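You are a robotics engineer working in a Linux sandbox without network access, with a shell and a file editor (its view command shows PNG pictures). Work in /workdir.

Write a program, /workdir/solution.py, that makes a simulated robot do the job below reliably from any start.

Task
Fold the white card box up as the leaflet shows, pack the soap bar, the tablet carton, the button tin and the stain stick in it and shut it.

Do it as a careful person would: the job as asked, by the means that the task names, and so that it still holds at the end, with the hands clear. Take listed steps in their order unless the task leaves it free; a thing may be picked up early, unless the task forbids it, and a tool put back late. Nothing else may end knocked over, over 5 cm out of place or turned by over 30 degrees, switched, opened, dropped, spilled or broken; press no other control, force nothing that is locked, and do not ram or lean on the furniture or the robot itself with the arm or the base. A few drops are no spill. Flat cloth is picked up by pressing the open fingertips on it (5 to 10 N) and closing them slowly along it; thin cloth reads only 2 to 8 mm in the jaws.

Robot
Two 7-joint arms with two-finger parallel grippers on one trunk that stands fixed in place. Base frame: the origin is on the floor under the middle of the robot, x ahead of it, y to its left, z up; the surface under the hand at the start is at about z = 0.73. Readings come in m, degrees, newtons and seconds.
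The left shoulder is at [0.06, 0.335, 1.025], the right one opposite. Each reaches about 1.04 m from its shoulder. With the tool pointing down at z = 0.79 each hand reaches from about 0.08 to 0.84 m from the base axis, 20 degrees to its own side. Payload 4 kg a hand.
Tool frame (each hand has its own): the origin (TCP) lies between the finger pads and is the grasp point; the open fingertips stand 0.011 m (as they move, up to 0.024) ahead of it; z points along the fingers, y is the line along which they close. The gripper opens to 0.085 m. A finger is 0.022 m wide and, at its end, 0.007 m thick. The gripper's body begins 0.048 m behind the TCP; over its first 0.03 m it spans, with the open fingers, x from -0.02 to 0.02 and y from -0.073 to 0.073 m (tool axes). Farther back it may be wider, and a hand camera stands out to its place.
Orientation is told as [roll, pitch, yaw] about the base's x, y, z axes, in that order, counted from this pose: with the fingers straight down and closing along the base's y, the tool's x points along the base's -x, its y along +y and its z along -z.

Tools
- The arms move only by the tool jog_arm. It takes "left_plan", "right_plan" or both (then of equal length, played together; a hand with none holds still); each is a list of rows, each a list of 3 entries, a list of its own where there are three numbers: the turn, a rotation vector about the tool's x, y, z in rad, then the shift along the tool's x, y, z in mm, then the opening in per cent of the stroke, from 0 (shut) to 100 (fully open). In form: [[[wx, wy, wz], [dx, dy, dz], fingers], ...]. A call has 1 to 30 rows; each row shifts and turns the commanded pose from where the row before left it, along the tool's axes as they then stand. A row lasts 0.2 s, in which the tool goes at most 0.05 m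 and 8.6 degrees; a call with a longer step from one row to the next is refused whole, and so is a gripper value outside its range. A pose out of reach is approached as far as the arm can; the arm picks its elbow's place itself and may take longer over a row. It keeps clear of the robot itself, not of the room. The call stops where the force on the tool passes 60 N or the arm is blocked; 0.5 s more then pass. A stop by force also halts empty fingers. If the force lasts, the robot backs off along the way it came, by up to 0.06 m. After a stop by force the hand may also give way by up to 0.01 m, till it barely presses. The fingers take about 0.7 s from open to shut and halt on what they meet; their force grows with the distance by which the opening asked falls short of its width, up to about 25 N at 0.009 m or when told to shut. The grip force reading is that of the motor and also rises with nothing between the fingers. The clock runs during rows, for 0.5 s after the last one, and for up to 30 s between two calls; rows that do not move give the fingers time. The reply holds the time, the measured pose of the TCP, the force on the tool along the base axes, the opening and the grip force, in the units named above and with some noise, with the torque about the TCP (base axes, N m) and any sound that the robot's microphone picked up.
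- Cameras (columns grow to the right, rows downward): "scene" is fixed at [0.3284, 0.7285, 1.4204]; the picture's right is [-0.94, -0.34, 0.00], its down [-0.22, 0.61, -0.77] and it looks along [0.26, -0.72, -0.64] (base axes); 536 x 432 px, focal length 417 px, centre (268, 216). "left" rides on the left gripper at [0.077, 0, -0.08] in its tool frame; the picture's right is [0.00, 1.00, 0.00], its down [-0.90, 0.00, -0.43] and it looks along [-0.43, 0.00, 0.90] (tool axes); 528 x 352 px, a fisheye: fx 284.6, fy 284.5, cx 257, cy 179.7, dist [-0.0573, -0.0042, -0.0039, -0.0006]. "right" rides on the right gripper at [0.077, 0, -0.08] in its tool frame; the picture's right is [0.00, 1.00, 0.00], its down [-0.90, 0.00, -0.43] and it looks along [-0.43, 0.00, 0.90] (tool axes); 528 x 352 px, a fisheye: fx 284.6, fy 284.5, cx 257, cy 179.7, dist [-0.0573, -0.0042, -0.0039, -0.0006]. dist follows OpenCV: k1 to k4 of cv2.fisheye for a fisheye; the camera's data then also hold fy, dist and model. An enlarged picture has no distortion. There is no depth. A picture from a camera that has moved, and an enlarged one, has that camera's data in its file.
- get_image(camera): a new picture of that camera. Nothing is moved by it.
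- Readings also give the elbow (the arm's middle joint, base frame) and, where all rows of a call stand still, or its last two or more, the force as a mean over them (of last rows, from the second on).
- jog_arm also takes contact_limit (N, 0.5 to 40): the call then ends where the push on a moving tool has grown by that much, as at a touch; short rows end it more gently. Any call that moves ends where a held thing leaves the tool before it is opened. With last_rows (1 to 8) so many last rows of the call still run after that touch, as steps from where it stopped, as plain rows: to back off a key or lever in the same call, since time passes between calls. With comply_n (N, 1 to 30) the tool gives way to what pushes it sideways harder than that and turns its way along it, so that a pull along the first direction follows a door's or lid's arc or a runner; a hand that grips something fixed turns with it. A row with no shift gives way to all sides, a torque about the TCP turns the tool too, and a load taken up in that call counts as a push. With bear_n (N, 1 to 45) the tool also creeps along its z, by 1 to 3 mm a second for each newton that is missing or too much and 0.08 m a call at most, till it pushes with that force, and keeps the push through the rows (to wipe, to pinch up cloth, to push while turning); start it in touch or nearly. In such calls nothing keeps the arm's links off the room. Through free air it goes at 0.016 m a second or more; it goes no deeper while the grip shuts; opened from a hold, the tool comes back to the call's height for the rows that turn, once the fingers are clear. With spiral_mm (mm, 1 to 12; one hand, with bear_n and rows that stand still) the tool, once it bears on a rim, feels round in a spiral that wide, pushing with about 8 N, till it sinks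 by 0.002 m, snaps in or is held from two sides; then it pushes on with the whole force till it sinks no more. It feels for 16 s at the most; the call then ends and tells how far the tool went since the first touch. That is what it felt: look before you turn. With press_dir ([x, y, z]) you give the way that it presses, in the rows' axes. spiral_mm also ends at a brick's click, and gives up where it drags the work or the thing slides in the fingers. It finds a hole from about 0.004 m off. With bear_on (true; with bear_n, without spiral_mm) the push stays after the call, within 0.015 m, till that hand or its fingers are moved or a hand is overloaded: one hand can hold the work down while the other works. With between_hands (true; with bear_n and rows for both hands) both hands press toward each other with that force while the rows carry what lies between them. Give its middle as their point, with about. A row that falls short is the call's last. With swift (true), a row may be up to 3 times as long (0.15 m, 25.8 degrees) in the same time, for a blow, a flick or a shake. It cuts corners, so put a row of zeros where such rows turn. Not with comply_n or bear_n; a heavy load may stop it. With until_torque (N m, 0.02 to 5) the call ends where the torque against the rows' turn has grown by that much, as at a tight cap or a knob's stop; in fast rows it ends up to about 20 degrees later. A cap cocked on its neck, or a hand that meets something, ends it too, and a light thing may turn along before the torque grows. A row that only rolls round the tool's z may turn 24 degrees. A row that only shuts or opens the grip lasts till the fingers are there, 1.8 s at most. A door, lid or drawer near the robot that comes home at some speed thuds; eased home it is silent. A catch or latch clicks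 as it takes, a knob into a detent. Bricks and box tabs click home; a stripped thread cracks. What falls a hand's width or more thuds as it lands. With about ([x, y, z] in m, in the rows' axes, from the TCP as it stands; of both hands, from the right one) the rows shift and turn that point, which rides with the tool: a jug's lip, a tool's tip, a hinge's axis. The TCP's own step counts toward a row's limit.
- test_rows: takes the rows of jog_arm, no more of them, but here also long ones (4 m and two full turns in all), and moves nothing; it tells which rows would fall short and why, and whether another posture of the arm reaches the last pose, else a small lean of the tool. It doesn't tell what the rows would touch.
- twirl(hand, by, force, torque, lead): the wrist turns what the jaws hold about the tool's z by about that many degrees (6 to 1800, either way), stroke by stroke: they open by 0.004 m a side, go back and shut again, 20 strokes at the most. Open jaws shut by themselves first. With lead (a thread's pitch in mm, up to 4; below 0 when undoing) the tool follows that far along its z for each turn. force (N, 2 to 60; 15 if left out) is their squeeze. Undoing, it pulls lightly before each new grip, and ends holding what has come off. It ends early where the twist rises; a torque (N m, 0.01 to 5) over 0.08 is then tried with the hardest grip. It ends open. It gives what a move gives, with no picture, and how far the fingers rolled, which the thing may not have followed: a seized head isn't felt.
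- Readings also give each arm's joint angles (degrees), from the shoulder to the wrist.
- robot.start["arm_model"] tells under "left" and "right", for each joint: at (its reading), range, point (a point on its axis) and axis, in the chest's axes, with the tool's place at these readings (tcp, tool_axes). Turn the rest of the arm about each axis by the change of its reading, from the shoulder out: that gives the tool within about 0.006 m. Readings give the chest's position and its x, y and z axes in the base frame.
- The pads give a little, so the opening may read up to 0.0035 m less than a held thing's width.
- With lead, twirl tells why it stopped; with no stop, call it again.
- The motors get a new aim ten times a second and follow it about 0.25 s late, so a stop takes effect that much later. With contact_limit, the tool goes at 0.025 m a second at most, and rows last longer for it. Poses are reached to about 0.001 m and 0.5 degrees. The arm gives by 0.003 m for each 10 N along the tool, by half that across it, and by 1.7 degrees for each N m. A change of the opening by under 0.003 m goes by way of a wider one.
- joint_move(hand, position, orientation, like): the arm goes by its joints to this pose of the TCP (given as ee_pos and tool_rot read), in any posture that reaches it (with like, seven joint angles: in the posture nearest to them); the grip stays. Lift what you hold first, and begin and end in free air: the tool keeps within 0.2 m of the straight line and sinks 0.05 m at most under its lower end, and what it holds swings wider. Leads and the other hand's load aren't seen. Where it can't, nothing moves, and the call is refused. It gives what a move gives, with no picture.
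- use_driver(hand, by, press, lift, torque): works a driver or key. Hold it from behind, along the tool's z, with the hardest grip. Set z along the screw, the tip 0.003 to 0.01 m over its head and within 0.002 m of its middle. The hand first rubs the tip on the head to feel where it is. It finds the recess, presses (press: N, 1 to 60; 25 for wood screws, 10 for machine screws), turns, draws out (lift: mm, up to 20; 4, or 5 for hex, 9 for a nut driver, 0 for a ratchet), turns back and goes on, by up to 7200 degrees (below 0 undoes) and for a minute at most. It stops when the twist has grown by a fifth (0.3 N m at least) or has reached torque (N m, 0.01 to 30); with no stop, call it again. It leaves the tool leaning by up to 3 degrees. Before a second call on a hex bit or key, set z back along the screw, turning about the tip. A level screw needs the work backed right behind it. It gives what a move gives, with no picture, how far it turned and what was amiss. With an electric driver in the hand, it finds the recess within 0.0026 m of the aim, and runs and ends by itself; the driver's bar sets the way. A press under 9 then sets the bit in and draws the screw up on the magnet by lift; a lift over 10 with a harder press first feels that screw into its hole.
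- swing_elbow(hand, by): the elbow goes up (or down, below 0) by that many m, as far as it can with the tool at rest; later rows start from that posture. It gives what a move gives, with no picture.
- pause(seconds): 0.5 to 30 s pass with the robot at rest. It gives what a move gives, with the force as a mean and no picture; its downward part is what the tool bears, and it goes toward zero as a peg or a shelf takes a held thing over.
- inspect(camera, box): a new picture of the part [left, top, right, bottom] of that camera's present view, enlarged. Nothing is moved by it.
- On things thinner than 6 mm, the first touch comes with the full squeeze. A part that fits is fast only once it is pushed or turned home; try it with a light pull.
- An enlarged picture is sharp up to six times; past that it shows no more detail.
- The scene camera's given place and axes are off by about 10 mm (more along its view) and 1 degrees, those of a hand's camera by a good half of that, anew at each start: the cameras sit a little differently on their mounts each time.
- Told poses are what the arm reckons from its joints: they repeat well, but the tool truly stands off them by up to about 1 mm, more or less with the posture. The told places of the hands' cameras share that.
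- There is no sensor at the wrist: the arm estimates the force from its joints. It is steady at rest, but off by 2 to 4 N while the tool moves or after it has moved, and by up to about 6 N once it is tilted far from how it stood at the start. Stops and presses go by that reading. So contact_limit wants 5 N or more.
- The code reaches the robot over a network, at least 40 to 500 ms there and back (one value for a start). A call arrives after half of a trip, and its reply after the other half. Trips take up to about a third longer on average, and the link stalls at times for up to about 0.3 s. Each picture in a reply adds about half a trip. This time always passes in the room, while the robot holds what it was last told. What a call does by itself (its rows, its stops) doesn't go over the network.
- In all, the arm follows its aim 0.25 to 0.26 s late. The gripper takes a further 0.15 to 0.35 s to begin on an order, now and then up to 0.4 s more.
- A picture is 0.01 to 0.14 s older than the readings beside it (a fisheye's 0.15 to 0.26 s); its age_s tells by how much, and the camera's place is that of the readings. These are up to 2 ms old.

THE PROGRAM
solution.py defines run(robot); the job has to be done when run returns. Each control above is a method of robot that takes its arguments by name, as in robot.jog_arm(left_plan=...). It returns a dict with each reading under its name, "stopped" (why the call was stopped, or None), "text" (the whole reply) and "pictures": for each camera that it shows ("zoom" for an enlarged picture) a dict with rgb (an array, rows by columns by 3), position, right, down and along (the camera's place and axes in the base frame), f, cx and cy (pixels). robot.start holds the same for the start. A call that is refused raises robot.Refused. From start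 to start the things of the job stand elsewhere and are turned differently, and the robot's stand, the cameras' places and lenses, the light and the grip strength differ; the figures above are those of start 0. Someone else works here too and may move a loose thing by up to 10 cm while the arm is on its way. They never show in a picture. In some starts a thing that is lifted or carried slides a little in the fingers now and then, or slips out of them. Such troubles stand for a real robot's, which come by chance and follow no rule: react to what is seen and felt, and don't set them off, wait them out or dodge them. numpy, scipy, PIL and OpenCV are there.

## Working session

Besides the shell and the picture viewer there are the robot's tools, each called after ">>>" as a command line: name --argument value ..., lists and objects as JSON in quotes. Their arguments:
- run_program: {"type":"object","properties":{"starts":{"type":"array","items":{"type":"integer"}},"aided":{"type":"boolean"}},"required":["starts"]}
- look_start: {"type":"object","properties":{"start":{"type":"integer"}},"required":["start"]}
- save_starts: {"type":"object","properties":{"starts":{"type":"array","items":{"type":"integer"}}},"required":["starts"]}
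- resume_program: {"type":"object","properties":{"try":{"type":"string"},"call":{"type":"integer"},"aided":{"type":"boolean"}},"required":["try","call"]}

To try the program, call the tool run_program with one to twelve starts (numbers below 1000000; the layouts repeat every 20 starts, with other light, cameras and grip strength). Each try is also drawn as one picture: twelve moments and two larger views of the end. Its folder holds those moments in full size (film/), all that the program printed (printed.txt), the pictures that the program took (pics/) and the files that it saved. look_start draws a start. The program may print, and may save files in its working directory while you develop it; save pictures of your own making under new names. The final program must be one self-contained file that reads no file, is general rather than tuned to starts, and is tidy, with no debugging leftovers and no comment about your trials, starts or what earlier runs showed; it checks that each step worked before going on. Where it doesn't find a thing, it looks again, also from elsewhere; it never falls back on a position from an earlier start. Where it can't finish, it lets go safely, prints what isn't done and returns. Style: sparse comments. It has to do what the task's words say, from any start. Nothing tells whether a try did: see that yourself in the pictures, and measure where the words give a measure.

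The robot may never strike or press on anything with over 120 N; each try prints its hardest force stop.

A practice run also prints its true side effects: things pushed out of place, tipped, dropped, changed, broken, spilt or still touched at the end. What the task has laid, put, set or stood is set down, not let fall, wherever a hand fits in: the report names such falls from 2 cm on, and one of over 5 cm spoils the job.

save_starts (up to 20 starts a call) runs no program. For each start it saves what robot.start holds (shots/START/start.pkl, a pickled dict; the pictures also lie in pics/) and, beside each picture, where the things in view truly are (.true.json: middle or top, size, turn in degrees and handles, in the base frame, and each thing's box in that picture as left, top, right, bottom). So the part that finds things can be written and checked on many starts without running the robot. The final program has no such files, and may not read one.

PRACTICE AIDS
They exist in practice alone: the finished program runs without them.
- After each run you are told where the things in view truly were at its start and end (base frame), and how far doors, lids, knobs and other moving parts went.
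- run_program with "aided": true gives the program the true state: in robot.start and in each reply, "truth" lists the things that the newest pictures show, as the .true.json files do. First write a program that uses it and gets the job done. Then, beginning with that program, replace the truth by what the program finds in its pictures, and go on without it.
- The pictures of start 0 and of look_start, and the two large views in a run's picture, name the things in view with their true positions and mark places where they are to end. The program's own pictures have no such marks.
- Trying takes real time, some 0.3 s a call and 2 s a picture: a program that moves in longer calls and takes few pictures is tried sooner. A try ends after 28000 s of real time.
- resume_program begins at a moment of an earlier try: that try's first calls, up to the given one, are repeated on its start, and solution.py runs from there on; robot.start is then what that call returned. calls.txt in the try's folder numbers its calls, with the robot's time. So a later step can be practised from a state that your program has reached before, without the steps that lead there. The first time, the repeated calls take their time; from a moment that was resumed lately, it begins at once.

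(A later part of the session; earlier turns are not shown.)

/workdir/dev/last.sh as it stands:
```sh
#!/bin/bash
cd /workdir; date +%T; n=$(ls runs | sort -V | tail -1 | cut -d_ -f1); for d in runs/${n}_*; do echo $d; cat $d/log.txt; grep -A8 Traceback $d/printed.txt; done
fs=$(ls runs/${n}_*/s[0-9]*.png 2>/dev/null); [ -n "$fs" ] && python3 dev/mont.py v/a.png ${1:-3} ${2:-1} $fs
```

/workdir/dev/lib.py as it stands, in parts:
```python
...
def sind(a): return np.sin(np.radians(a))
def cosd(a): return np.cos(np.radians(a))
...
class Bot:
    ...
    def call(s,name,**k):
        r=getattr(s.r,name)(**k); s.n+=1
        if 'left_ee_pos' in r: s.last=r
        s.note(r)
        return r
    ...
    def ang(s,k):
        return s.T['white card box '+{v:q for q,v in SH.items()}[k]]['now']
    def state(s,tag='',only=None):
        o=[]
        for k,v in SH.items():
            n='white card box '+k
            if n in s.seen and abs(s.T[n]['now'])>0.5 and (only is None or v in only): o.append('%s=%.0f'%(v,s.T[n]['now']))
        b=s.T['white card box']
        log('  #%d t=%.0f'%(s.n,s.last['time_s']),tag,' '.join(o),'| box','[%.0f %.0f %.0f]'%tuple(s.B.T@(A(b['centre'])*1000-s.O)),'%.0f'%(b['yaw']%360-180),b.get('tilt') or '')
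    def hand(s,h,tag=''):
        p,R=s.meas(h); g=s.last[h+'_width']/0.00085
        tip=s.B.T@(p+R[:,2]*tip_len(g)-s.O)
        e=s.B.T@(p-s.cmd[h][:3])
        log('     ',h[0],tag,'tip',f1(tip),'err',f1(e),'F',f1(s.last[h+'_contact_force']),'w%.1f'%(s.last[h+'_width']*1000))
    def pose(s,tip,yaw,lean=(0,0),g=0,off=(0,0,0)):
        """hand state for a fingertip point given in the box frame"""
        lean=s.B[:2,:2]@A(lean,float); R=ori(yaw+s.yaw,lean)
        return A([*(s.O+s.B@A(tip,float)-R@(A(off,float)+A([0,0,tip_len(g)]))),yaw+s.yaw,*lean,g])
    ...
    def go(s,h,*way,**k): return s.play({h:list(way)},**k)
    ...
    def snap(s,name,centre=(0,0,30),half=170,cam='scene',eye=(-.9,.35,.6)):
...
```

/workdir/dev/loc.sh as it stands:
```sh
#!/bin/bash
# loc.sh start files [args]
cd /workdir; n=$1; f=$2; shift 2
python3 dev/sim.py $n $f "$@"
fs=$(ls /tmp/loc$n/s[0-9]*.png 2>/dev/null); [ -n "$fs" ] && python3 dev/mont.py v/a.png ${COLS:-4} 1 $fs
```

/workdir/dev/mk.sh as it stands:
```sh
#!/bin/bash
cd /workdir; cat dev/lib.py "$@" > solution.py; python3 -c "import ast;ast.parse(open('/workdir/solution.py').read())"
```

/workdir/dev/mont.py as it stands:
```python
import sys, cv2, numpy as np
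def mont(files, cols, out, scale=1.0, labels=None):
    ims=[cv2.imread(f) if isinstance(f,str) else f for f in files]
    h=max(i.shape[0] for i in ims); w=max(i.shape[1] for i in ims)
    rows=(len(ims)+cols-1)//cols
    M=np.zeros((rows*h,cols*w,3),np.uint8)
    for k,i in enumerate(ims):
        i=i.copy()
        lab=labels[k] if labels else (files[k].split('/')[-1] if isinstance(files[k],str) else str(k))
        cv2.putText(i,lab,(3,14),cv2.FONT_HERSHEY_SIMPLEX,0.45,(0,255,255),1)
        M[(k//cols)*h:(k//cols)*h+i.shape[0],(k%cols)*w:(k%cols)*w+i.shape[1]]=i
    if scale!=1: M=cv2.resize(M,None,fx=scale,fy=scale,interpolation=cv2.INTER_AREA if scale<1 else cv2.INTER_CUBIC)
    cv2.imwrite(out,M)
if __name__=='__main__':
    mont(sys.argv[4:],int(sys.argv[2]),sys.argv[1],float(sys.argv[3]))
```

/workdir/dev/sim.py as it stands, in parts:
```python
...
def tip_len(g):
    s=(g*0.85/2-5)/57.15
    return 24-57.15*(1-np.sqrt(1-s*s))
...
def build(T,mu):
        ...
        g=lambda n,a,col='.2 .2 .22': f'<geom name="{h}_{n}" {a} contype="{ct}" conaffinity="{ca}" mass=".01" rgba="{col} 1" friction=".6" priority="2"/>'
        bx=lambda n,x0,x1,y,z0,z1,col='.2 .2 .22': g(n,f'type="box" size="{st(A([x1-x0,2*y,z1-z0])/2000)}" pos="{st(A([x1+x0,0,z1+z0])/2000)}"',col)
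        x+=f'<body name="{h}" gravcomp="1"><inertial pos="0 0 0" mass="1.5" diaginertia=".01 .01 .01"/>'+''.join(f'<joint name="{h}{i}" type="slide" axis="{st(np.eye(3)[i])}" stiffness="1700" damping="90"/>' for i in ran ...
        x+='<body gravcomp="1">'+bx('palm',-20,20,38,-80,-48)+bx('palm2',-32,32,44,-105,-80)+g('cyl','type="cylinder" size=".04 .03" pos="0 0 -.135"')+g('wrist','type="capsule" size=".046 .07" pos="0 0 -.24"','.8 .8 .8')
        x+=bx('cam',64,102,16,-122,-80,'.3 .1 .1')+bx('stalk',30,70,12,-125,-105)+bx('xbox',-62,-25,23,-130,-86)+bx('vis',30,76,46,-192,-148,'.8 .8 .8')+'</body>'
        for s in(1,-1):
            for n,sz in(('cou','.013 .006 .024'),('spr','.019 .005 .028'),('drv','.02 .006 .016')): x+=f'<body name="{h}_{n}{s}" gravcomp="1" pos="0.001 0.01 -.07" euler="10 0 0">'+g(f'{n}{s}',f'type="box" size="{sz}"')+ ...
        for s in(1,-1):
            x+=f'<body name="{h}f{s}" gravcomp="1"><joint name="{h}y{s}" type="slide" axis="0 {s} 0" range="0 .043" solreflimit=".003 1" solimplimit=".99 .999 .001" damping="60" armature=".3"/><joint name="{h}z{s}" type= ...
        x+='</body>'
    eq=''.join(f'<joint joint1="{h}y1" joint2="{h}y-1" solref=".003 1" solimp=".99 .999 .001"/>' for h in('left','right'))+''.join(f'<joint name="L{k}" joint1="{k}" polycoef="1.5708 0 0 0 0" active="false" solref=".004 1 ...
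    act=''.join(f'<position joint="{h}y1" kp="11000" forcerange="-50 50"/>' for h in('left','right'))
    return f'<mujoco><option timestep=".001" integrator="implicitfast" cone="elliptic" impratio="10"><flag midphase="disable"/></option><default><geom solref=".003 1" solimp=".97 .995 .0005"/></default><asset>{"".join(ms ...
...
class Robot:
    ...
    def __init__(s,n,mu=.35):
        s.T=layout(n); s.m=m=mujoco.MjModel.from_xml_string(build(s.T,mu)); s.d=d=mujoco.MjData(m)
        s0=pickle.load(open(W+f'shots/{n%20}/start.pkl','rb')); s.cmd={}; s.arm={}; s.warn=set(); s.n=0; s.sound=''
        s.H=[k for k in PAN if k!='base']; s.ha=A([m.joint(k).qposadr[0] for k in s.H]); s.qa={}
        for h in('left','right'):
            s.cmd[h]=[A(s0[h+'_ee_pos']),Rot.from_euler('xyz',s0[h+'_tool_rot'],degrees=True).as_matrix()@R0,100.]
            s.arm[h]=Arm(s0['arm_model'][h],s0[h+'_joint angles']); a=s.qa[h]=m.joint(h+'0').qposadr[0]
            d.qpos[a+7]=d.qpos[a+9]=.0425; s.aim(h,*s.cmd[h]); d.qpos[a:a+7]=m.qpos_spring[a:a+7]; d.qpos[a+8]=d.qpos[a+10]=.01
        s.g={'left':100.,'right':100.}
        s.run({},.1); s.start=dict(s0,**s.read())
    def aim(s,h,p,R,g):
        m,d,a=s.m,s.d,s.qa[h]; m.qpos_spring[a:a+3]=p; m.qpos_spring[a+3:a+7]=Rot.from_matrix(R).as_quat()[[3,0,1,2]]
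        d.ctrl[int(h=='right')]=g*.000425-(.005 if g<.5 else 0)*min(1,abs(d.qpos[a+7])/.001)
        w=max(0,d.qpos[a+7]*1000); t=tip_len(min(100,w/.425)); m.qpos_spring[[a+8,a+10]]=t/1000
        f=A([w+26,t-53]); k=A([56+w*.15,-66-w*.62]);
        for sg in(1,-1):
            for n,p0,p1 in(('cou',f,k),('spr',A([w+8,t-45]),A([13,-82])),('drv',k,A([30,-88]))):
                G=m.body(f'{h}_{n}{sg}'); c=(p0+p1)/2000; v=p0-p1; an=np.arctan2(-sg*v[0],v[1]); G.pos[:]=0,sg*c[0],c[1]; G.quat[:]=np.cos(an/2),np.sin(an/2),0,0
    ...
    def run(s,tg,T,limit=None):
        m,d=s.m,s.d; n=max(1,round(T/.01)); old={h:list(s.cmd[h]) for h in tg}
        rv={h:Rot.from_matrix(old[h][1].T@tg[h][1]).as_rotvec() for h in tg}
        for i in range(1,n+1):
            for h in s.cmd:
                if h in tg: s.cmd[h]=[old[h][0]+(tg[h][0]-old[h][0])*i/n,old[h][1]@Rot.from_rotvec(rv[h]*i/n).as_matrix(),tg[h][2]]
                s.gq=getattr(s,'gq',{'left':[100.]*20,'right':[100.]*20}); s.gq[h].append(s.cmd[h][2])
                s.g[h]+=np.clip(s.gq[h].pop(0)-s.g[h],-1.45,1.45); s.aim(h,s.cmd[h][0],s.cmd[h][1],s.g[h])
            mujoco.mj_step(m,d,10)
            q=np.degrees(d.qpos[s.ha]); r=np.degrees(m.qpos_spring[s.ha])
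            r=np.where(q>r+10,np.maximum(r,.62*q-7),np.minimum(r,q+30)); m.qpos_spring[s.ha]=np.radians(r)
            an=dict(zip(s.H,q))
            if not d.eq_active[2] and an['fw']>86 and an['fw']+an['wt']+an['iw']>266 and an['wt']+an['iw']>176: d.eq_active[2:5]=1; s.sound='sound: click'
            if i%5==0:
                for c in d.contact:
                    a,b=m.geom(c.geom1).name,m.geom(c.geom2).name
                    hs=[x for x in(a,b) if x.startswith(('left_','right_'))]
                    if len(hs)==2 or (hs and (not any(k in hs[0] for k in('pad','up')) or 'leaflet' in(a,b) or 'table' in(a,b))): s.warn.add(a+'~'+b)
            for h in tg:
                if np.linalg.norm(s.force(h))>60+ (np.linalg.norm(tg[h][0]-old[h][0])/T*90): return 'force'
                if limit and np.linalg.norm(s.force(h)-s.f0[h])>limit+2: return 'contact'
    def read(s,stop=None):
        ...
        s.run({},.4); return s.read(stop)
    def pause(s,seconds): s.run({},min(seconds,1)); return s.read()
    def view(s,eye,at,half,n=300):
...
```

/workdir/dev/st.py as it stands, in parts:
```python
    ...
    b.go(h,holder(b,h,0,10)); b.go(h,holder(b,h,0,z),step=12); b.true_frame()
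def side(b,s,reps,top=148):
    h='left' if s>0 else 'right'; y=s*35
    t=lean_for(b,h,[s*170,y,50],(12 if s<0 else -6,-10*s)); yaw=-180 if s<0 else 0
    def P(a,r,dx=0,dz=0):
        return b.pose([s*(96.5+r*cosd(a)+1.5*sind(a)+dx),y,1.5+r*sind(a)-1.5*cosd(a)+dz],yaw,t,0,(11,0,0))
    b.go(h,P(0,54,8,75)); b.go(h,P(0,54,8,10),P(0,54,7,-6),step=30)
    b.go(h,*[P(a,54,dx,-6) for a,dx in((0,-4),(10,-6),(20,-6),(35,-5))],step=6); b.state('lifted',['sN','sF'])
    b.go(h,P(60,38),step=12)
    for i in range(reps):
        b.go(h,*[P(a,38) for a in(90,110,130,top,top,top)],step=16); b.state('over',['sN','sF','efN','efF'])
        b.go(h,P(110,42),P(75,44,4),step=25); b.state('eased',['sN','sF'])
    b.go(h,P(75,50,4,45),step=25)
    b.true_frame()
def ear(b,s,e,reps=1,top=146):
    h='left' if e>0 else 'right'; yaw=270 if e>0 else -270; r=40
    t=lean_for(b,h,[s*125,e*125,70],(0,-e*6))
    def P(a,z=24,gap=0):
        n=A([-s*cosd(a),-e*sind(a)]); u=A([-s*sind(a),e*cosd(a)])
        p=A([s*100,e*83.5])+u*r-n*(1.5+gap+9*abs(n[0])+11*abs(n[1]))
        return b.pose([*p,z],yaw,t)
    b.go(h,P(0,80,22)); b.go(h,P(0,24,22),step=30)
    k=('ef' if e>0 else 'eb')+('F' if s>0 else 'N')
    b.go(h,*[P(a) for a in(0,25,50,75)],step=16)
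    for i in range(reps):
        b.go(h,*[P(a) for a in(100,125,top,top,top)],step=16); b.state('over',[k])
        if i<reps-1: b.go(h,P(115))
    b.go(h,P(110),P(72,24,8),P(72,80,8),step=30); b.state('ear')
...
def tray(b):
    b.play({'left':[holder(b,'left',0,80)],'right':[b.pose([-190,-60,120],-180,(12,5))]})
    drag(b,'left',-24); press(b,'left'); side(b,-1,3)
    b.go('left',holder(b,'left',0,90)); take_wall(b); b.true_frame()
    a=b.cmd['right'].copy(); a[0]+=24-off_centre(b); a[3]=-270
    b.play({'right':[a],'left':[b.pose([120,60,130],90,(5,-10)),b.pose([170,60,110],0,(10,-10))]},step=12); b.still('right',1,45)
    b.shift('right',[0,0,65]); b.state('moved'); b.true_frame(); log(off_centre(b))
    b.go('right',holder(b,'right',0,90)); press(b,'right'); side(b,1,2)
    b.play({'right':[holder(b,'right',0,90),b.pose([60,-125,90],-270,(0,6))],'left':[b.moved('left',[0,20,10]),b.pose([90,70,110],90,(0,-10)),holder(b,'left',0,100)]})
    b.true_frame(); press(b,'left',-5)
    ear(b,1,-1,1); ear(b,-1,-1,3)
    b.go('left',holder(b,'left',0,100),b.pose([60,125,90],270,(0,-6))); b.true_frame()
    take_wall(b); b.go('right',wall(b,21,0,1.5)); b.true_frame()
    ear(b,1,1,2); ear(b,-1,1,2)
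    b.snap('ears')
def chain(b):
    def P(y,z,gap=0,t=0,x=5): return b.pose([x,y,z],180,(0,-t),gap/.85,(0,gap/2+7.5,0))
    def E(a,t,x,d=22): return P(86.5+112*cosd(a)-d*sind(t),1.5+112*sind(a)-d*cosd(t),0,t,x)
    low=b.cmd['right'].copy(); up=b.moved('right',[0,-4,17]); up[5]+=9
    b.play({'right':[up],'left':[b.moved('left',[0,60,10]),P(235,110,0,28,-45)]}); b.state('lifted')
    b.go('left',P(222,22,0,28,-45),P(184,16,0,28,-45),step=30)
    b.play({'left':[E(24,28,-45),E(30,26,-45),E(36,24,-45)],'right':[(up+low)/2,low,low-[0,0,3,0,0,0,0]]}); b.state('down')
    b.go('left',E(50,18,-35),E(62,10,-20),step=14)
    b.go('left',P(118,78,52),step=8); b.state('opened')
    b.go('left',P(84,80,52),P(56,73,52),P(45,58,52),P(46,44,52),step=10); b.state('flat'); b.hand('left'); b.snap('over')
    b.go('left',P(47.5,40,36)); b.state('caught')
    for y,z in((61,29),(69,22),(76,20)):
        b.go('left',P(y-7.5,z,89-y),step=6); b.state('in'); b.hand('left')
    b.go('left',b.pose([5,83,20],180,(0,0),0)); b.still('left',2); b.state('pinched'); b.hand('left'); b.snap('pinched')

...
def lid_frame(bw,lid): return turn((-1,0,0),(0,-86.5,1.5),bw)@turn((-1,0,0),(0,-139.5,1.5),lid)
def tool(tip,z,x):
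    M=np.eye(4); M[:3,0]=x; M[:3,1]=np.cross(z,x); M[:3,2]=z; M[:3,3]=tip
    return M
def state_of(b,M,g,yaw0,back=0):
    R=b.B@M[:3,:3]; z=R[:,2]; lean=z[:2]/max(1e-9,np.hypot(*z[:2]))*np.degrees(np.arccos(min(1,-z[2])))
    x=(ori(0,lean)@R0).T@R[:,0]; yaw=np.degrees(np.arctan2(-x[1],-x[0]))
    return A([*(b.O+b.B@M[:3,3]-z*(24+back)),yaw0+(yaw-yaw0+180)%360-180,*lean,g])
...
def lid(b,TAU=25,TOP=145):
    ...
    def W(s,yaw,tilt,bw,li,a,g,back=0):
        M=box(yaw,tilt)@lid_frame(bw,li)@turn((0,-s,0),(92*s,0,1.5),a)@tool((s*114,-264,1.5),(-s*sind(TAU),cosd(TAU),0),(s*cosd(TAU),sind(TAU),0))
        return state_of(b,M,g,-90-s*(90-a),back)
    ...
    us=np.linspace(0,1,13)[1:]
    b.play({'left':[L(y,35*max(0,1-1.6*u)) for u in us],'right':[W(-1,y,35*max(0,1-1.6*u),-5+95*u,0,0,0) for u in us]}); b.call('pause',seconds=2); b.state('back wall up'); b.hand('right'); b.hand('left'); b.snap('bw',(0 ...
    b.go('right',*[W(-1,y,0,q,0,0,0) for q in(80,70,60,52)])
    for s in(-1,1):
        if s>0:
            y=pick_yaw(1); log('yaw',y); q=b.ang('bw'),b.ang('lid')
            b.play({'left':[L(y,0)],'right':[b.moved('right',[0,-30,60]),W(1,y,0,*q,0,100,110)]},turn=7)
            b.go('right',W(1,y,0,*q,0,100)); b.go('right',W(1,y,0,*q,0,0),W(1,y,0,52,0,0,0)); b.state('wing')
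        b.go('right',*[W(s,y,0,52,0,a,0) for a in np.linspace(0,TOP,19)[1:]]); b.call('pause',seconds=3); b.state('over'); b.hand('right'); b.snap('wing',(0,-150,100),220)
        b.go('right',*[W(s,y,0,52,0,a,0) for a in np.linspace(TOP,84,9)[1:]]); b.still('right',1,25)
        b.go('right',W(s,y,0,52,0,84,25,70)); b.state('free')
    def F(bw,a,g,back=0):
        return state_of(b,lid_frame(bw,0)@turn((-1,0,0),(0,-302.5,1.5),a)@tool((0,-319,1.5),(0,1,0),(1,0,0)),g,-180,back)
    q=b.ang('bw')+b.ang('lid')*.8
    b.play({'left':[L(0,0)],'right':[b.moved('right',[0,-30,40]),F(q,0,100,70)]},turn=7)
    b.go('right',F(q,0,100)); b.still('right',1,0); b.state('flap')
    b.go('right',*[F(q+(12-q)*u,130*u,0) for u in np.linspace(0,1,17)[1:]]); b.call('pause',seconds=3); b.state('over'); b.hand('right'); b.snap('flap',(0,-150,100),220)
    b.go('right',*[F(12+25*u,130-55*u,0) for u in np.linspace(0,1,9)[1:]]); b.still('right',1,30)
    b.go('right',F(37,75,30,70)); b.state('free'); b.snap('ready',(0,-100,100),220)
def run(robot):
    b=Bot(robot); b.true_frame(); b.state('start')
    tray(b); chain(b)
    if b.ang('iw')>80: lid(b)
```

```bash
cd /workdir; dev/last.sh 5 0.5 | cut -c1-150 | sed -e '/start8/,$ {/^      [lr]  tip/d}' | awk '{k=$1$2} k!=p||$1!~/#/{print} {p=k}'
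```

```text
13:31:18
runs/013_start19
  #0 t=0 start  | box [0 0 1] 0 
drag -24.0
drag -2.0
  #8 t=17 lifted sN=32 | box [0 0 1] 1 
  #10 t=20 over sN=139 efN=-8 | box [0 0 1] 2 
  #11 t=22 eased sN=73 | box [0 0 1] 2 
  #12 t=24 over sN=140 efN=-10 | box [0 0 1] 2 
  #13 t=26 eased sN=77 | box [1 -0 1] 2 
  #14 t=28 over sN=140 efN=-9 | box [1 -0 1] 2 
  #15 t=30 eased sN=79 | box [1 -0 1] 2 
  #23 t=48 moved sN=79 | box [47 -5 1] 0 
25.0
  #29 t=59 lifted sN=79 sF=35 | box [0 1 1] 1 
  #31 t=62 over sN=79 sF=138 efF=-6 | box [0 2 1] 1 
  #32 t=64 eased sN=79 sF=73 | box [0 2 1] 1 
  #33 t=66 over sN=79 sF=139 efF=-8 | box [0 2 1] 1 
  #34 t=67 eased sN=79 sF=76 | box [0 2 1] 1 
  #42 t=84 over ebF=140 | box [0 0 1] 1 
  #43 t=86 ear sN=79 sF=73 efF=-1 ebF=73 | box [0 0 1] 1 
  #47 t=93 over ebN=141 | box [0 0 1] 1 
  #49 t=96 over ebN=141 | box [0 0 1] 1 
  #51 t=100 over ebN=141 | box [0 0 1] 1 
  #52 t=102 ear sN=73 sF=73 efF=-1 ebN=79 | box [0 0 1] 1 
  #61 t=117 over efF=138 | box [1 -0 1] 1 
  #63 t=120 over efF=136 | box [2 -0 1] 1 
  #64 t=122 ear sN=90 sF=72 efF=74 ebN=79 | box [2 -0 1] 1 
  #68 t=132 over efN=153 | box [2 -1 1] 1 
  #70 t=135 over efN=154 | box [2 -0 1] 1 
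  #71 t=137 ear sN=90 efN=84 efF=74 ebN=79 ebF=72 | box [2 -0 1] 1 
  #72 t=137 ears sN=90 efN=84 efF=74 ebN=79 ebF=72 | box [2 -0 1] 1 
  #73 t=141 lifted sN=89 efN=84 ebN=79 ebF=72 bw=5 | box [1 3 21] 1 9
  #75 t=144 down sN=90 efN=85 efF=74 ebN=79 ebF=72 fw=32 wt=9 iw=8 | box [1 -0 1] 1 
  #77 t=148 opened sN=90 efN=88 efF=80 ebN=79 ebF=72 fw=68 wt=9 iw=9 | box [3 -1 1] 0 
  #78 t=151 flat sN=90 sF=72 efN=90 efF=107 ebN=79 fw=90 wt=48 iw=12 | box [3 -1 1] 0 
      l  tip [4.8 77.4 48.3] err [-0.2 -2.0 3.0] F [1.9 0.2 7.9] w58.0
  #79 t=151 over sN=90 sF=72 efN=90 efF=107 ebN=79 fw=90 wt=48 iw=12 | box [3 -1 1] 0 
  #80 t=153 caught sN=90 sF=74 efN=90 efF=106 ebN=79 fw=88 wt=55 iw=13 | box [3 -1 1] 0 
  #81 t=155 in sN=90 sF=77 efN=89 efF=106 ebN=79 fw=86 wt=62 iw=14 | box [3 -1 1] 0 
      l  tip [4.9 72.1 37.8] err [-0.2 -2.9 6.0] F [0.5 -0.8 14.1] w49.3
  #82 t=156 in sN=90 sF=80 efN=89 efF=103 ebN=79 fw=82 wt=71 iw=15 | box [3 -1 1] 0 
      l  tip [5.0 75.5 31.2] err [-0.1 -3.4 5.4] F [0.1 -2.3 15.6] w52.1
  #83 t=157 in sN=90 sF=82 efN=89 efF=100 ebN=79 fw=78 wt=76 iw=15 | box [3 -1 1] 0 
      l  tip [5.2 78.7 29.5] err [0.1 -3.7 5.4] F [-1.0 -1.4 15.1] w52.4
  #85 t=164 pinched sN=90 sF=83 efN=89 efF=98 ebN=79 fw=75 wt=82 iw=12 | box [4 -1 1] 0 
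      l  tip [5.3 81.3 28.7] err [0.2 -1.7 4.8] F [-1.4 1.5 13.4] w52.4
  #86 t=164 pinched sN=90 sF=83 efN=89 efF=98 ebN=79 fw=75 wt=82 iw=12 | box [4 -1 1] 0 
runs/013_start8
  #0 t=0 start  | box [0 0 1] 0 
drag -24.0
drag -5.0
drag -2.0
  #10 t=18 lifted sN=30 | box [1 -1 1] 2 
  #12 t=20 over sN=136 efN=-2 | box [5 -1 1] 3 
  #13 t=22 eased sN=71 | box [6 -1 1] 3 
  #14 t=24 over sN=136 efN=-4 | box [6 -1 1] 3 
  #15 t=25 eased sN=74 | box [6 -1 1] 3 
  #16 t=27 over sN=137 efN=-4 | box [6 -1 1] 3 
  #17 t=29 eased sN=76 | box [6 -1 1] 3 
  #25 t=44 moved sN=76 efN=-1 ebN=-1 | box [42 -8 1] 0 
26.0
  #31 t=56 lifted sN=76 sF=36 | box [0 1 1] 1 
  #33 t=59 over sN=76 sF=137 efF=-4 | box [0 2 1] 1 
  #34 t=61 eased sN=76 sF=72 | box [0 2 1] 1 
  #35 t=63 over sN=76 sF=138 efF=-6 | box [0 2 1] 1 
  #36 t=64 eased sN=76 sF=74 | box [0 2 1] 1 
  #44 t=82 over ebF=139 | box [0 0 1] 1 
  #45 t=84 ear sN=76 sF=72 efN=-1 efF=-1 ebF=71 | box [0 0 1] 1 
  #49 t=90 over ebN=141 | box [1 -0 1] 1 
  #51 t=93 over ebN=140 | box [1 -0 1] 1 
  #53 t=96 over ebN=140 | box [1 -0 1] 1 
  #54 t=98 ear sN=70 sF=72 efN=-1 efF=-1 ebN=78 | box [1 -0 1] 1 
  #63 t=113 over efF=139 | box [1 -0 1] 1 
  #65 t=116 over efF=138 | box [1 -0 1] 1 
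  #66 t=117 ear sN=90 sF=70 efN=-1 efF=74 ebN=78 | box [1 1 2] 1 
  #70 t=124 over efN=153 | box [1 -0 1] 1 
  #72 t=127 over efN=152 | box [1 1 2] 1 
  #73 t=128 ear sN=90 efN=82 efF=74 ebN=78 ebF=71 | box [1 -0 1] 1 
  #74 t=128 ears sN=90 efN=82 efF=74 ebN=78 ebF=71 | box [1 -0 1] 1 
  #75 t=132 lifted sN=89 efN=82 ebN=78 ebF=71 bw=5 | box [1 3 21] 1 9
  #77 t=135 down sN=89 efN=84 efF=74 ebN=78 ebF=71 fw=31 wt=10 iw=9 | box [2 -0 2] 1 
  #79 t=138 opened sN=89 efN=88 efF=80 ebN=78 ebF=71 fw=68 wt=10 iw=9 | box [4 -2 1] 0 
  #80 t=141 flat sN=89 sF=72 efN=90 efF=108 ebN=78 fw=89 wt=54 iw=11 | box [4 -2 1] 0 
  #81 t=141 over sN=89 sF=72 efN=90 efF=107 ebN=78 fw=89 wt=54 iw=11 | box [4 -2 1] 0 
  #82 t=143 caught sN=89 sF=74 efN=90 efF=107 ebN=78 fw=89 wt=54 iw=12 | box [4 -2 1] 0 
  #83 t=144 in sN=89 sF=74 efN=90 efF=107 ebN=78 fw=88 wt=54 iw=13 | box [4 -2 1] 0 
  #84 t=145 in sN=89 sF=75 efN=89 efF=105 ebN=78 fw=85 wt=60 iw=14 | box [4 -2 1] 0 
  #85 t=145 in sN=89 sF=77 efN=89 efF=99 ebN=78 fw=79 wt=67 iw=15 | box [4 -2 1] 0 
  #87 t=152 pinched sN=89 sF=78 efN=89 efF=97 ebN=78 fw=76 wt=70 iw=15 | box [4 -2 1] 0 
  #88 t=152 pinched sN=89 sF=78 efN=89 efF=97 ebN=78 fw=76 wt=70 iw=15 | box [4 -2 1] 0 
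```

```bash
cd /workdir; python3 dev/mont.py v/a.png 2 1.1 runs/013_start19/s*_{over,pinched}.png runs/013_start8/s*_{over,pinched}.png
```

```text
(no output)
```

View /workdir/v/a.png

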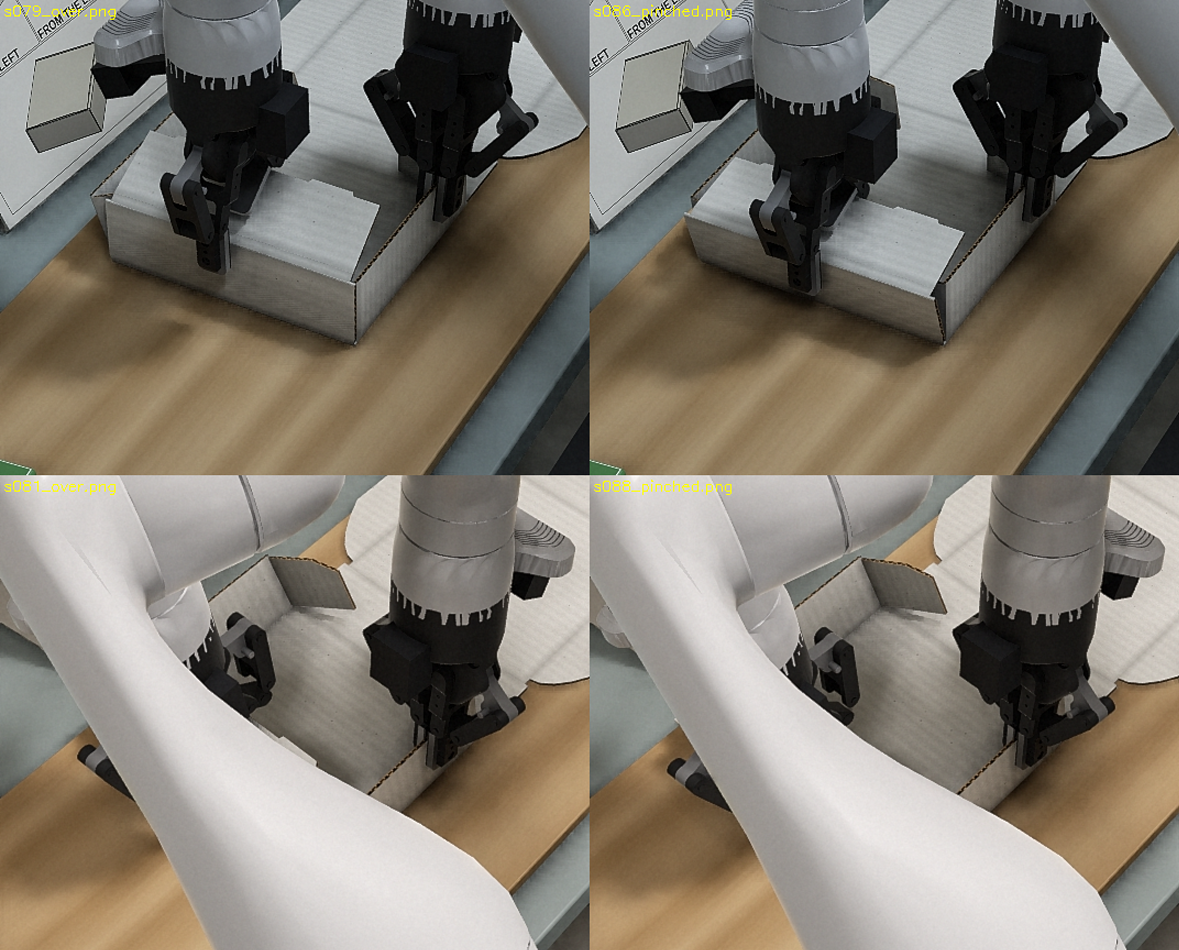

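```bash
cd /workdir; python3 - <<'E'
s=open('dev/sim.py').read()
s=s.replace("""stiffness="20000" damping="100" armature=".3"/>'+''.join(g(f'{n}{s}',f'type="mesh" mesh="{n}{s}"','.1 .3 .4') for n in('pad','up','fol'))+'</body>'""","""stiffness="20000" damping="100" armature=".3"/><inertial pos="0 0 0" mass=".01" diaginertia="1e-5 1e-5 1e-5"/>'+'</body>'
            tips.append(f'<body gravcomp="1"><joint name="{h}c{s}" pos="0 {s*.026} -.052" axis="{s} 0 0" range="0 70" stiffness=".03" springref="-130" damping=".01" armature="2e-4" solreflimit=".002 1" solimplimit=".999 .9999 .001"/>'+''.join(g(f'{n}{s}',f'type="mesh" mesh="{n}{s}"','.1 .3 .4') for n in('pad','up','fol'))+'</body>')
            x=x[:-7]+tips[-1]+'</body>'""")
s=s.replace("    ms=[]\n","    ms=[]; tips=[]\n")
s=s.replace("d.qpos[a+7]=d.qpos[a+9]=.0425","d.qpos[a+7]=d.qpos[a+10]=.0425").replace("d.qpos[a+8]=d.qpos[a+10]=.01","d.qpos[a+8]=d.qpos[a+11]=.01").replace("m.qpos_spring[[a+8,a+10]]=t/1000","m.qpos_spring[[a+8,a+11]]=t/1000\n        for sg in(1,-1): m.joint(f'{h}c{sg}').range[1]=.002 if w<2.5 and g<.5 else 1.2\n        if max(d.qpos[a+9],d.qpos[a+12])>.1: s.warn.add('CURL-'+h)")
s=s.replace("r=np.where(q>r+10,np.maximum(r,.62*q-7),np.minimum(r,q+30))","r=np.where(q>r+10,r+np.maximum(0,np.minimum(.56*q,q-10)-r)*.012+np.maximum(0,.44*q-r-4)*.3,np.minimum(r,q+25))")
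open('dev/sim.py','w').write(s)
s=open('dev/sim.py').read().replace("s.run({},min(seconds,1))","s.run({},min(seconds,2.5))"); open('dev/sim.py','w').write(s)
s=open('dev/st.py').read()
s=s.replace("def side(b,s,reps,top=148):","def side(b,s,dwell,top=148):")
s=s.replace("""    for i in range(reps):
        b.go(h,*[P(a,38) for a in(90,110,130,top,top,top)],step=16); b.state('over',['sN','sF','efN','efF'])
        b.go(h,P(110,42),P(75,44,4),step=25); b.state('eased',['sN','sF'])
""","""    b.go(h,*[P(a,38) for a in(90,110,130,145,top)],step=16); b.call('pause',seconds=dwell); b.state('over',['sN','sF','efN','efF']); b.hand(h)
    b.go(h,P(110,42),P(75,44,4),step=25); b.state('eased',['sN','sF','efN','efF'])
""")
s=s.replace("def ear(b,s,e,reps=1,top=146):","def ear(b,s,e,dwell,top):").replace("""    for i in range(reps):
        b.go(h,*[P(a) for a in(100,125,top,top,top)],step=16); b.state('over',[k])
        if i<reps-1: b.go(h,P(115))
""","""    b.go(h,*[P(a) for a in np.linspace(95,top,4)],step=16); b.call('pause',seconds=dwell); b.state('over',[k,'sN','sF'])
""")
s=s.replace("side(b,-1,3)","side(b,-1,1)").replace("side(b,1,2)","side(b,1,6,178 if b.O[0]>500 else 160)").replace("ear(b,1,-1,1); ear(b,-1,-1,3)","ear(b,1,-1,4,160); ear(b,-1,-1,4,160)").replace("ear(b,1,1,2); ear(b,-1,1,2)","ear(b,1,1,1,128); ear(b,-1,1,3,147)")
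a=s.index("    b.go('left',P(118,78,52)"); e=s.index("    b.go('left',b.pose([5,83,20],180,(0,0),0))")
s=s[:a]+'''    b.go('left',P(118,78),P(84,80),P(56,74),P(38,60),P(36,44),step=12); b.call('pause',seconds=3); b.state('flat'); b.hand('left'); b.snap('over')
    b.go('left',P(40,66),P(80,85),P(125,100),P(160,110,0,20),step=20); b.state('rest')
    def V(half,y,z,gap): return b.pose([5,y,z],180,(0,-half),gap/.85,(0,-gap/2,0))
    b.go('left',V(45,205,90,85),V(60,175,30,85))
    b.go('left',V(60,110,30,85),V(58,87,30,85),step=12); b.state('backed'); b.snap('V',eye=(-.9,0.1,.2))
    for half,r in((52,27),(42,30),(30,32),(18,34),(8,35)):
        b.go('left',V(half,88,56-r,2*r*sind(half)+8*cosd(half)),turn=4); b.state('in'); b.hand('left')
'''+s[e:]
a=s.index("        b.go('right',W(s,y,0,52,0,84,25,70))"); e=s.index("    def F(bw,a,g,back=0)")
s=s[:a].replace("TOP=145","TOP=128").replace("np.linspace(TOP,84,9)","np.linspace(TOP,72,9)").replace("b.call('pause',seconds=3); b.state('over'); b.hand('right'); b.snap('wing'","b.call('pause',seconds=2); b.state('over'); b.hand('right'); b.snap('wing'")+'''        b.go('right',W(s,y,0,52,0,72,25,55)); b.state('free'); q=b.ang('bw'),b.ang('lid')
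        def S(x,gap,under,back=0):
            M=box(y,0)@lid_frame(*q)@tool((s*x,-262,gap/2-under),(-s*sind(30),cosd(30),0),(s*cosd(30),sind(30),0))
            st=state_of(b,M,gap/.85,-90-s*90,back+tip_len(gap/.85)-24); return st
        b.go('right',S(135,50,15,50),S(135,50,15))
        b.go('right',S(112,45,8),S(92,36,1),S(80,30,0),step=6); b.state('swept'); b.hand('right')
        b.go('right',S(76,17,0)); b.call('pause',seconds=3); b.state('squeezed'); b.hand('right'); b.snap('sq',(0,-150,100),220)
        b.go('right',S(80,32,0),S(95,45,5),S(125,50,10),step=10); b.go('right',S(125,50,10,60)); b.state('free')
'''+s[e:]
open('dev/st.py','w').write(s)
E
dev/loc.sh 8 dev/lib.py,dev/st.py 2>&1 | cut -c1-220 | sed -n '/ ears /,$p;/WARN/p' | sed 's/sN=90.*iw=90//' | uniq | cut -c1-130; dev/mk.sh dev/st.py; python3 dev/mont.py v/a.png 4 1 $(ls /tmp/loc8/s*_{over,V,sq,ready}.png)
```

```text
  #65 t=98 ears sN=90 sF=84 efN=81 efF=64 ebN=83 ebF=86 | box [-0 -1 0] 1 
  #66 t=102 lifted sN=88 sF=84 efN=81 efF=64 ebN=83 ebF=86 fw=-1 bw=6 lid=2 wF=2 | box [0 2 18] 1 8
  #68 t=104 down sN=90 sF=82 efN=83 efF=65 ebN=83 ebF=86 fw=21 wt=15 iw=12 | box [0 -1 0] 1 
  #71 t=111 flat sN=90 sF=90 efN=89 efF=89 ebN=83 ebF=86 fw=80 wt=61 iw=56 | box [1 -2 0] 0 
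      l  tip [4.4 43.7 46.3] err [-0.6 0.1 2.3] F [-1.0 0.2 3.9] w0.0
  #71 t=111 over sN=90 sF=90 efN=89 efF=89 ebN=83 ebF=86 fw=80 wt=61 iw=56 | box [1 -2 0] 0 
  #72 t=114 rest sN=90 sF=81 efN=87 efF=78 ebN=83 ebF=86 fw=43 wt=34 iw=31 | box [1 -1 0] 1 
  #74 t=117 backed sN=90 sF=79 efN=89 efF=86 ebN=83 ebF=86 fw=74 wt=35 iw=31 | box [1 -5 0] -0 
  #74 t=117 V sN=90 sF=79 efN=89 efF=86 ebN=83 ebF=86 fw=74 wt=35 iw=31 | box [1 -5 0] -0 
  #75 t=118 in sN=91 sF=82 efN=88 efF=76 ebN=83 ebF=86 fw=39 wt=41 iw=56 bw=1 wN=1 | box [0 -9 3] -1 1
      l  tip [5.9 81.9 45.2] err [0.9 6.8 -3.4] F [1.4 11.5 -5.7] w57.0
  #76 t=119 in sN=90 sF=80 efN=87 efF=78 ebN=83 ebF=86 fw=49 wt=40 iw=58 | box [1 -8 0] -0 
      l  tip [5.2 77.4 41.1] err [0.2 5.0 -1.7] F [0.3 8.5 -2.8] w56.5
  #77 t=120 in sN=90 sF=78 efN=88 efF=81 ebN=83 ebF=86 fw=57 wt=38 iw=63 | box [1 -5 0] 0 
      l  tip [4.7 74.6 37.9] err [-0.3 2.0 1.7] F [-0.5 3.4 2.8] w55.9
  #78 t=121 in sN=90 sF=86 efN=88 efF=86 ebN=83 ebF=86 fw=59 wt=40 iw=71 | box [1 -4 0] 0 
      l  tip [4.6 76.8 31.5] err [-0.4 1.2 1.4] F [-0.7 2.1 2.3] w55.1
  #79 t=122 in sN=90 sF=90 efN=90 efF=88 ebN=83 ebF=86 fw=63 wt=40 iw=78 | box [1 -2 0] 0 
      l  tip [4.4 79.4 27.7] err [-0.7 -0.3 1.1] F [-1.1 -0.6 1.9] w54.3
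  #81 t=124 pinched sN=90 sF=90 efN=89 efF=88 ebN=83 ebF=86 fw=65 wt=39 iw=78 | box [1 -1 0] 1 
      l  tip [4.2 81.9 25.6] err [-0.8 -1.0 1.4] F [-1.4 -1.8 2.4] w53.9
  #81 t=124 pinched sN=90 sF=90 efN=89 efF=88 ebN=83 ebF=86 fw=65 wt=39 iw=78 | box [1 -1 0] 1 
ls: cannot access '/tmp/loc8/s*_sq.png': No such file or directory
ls: cannot access '/tmp/loc8/s*_ready.png': No such file or directory
```

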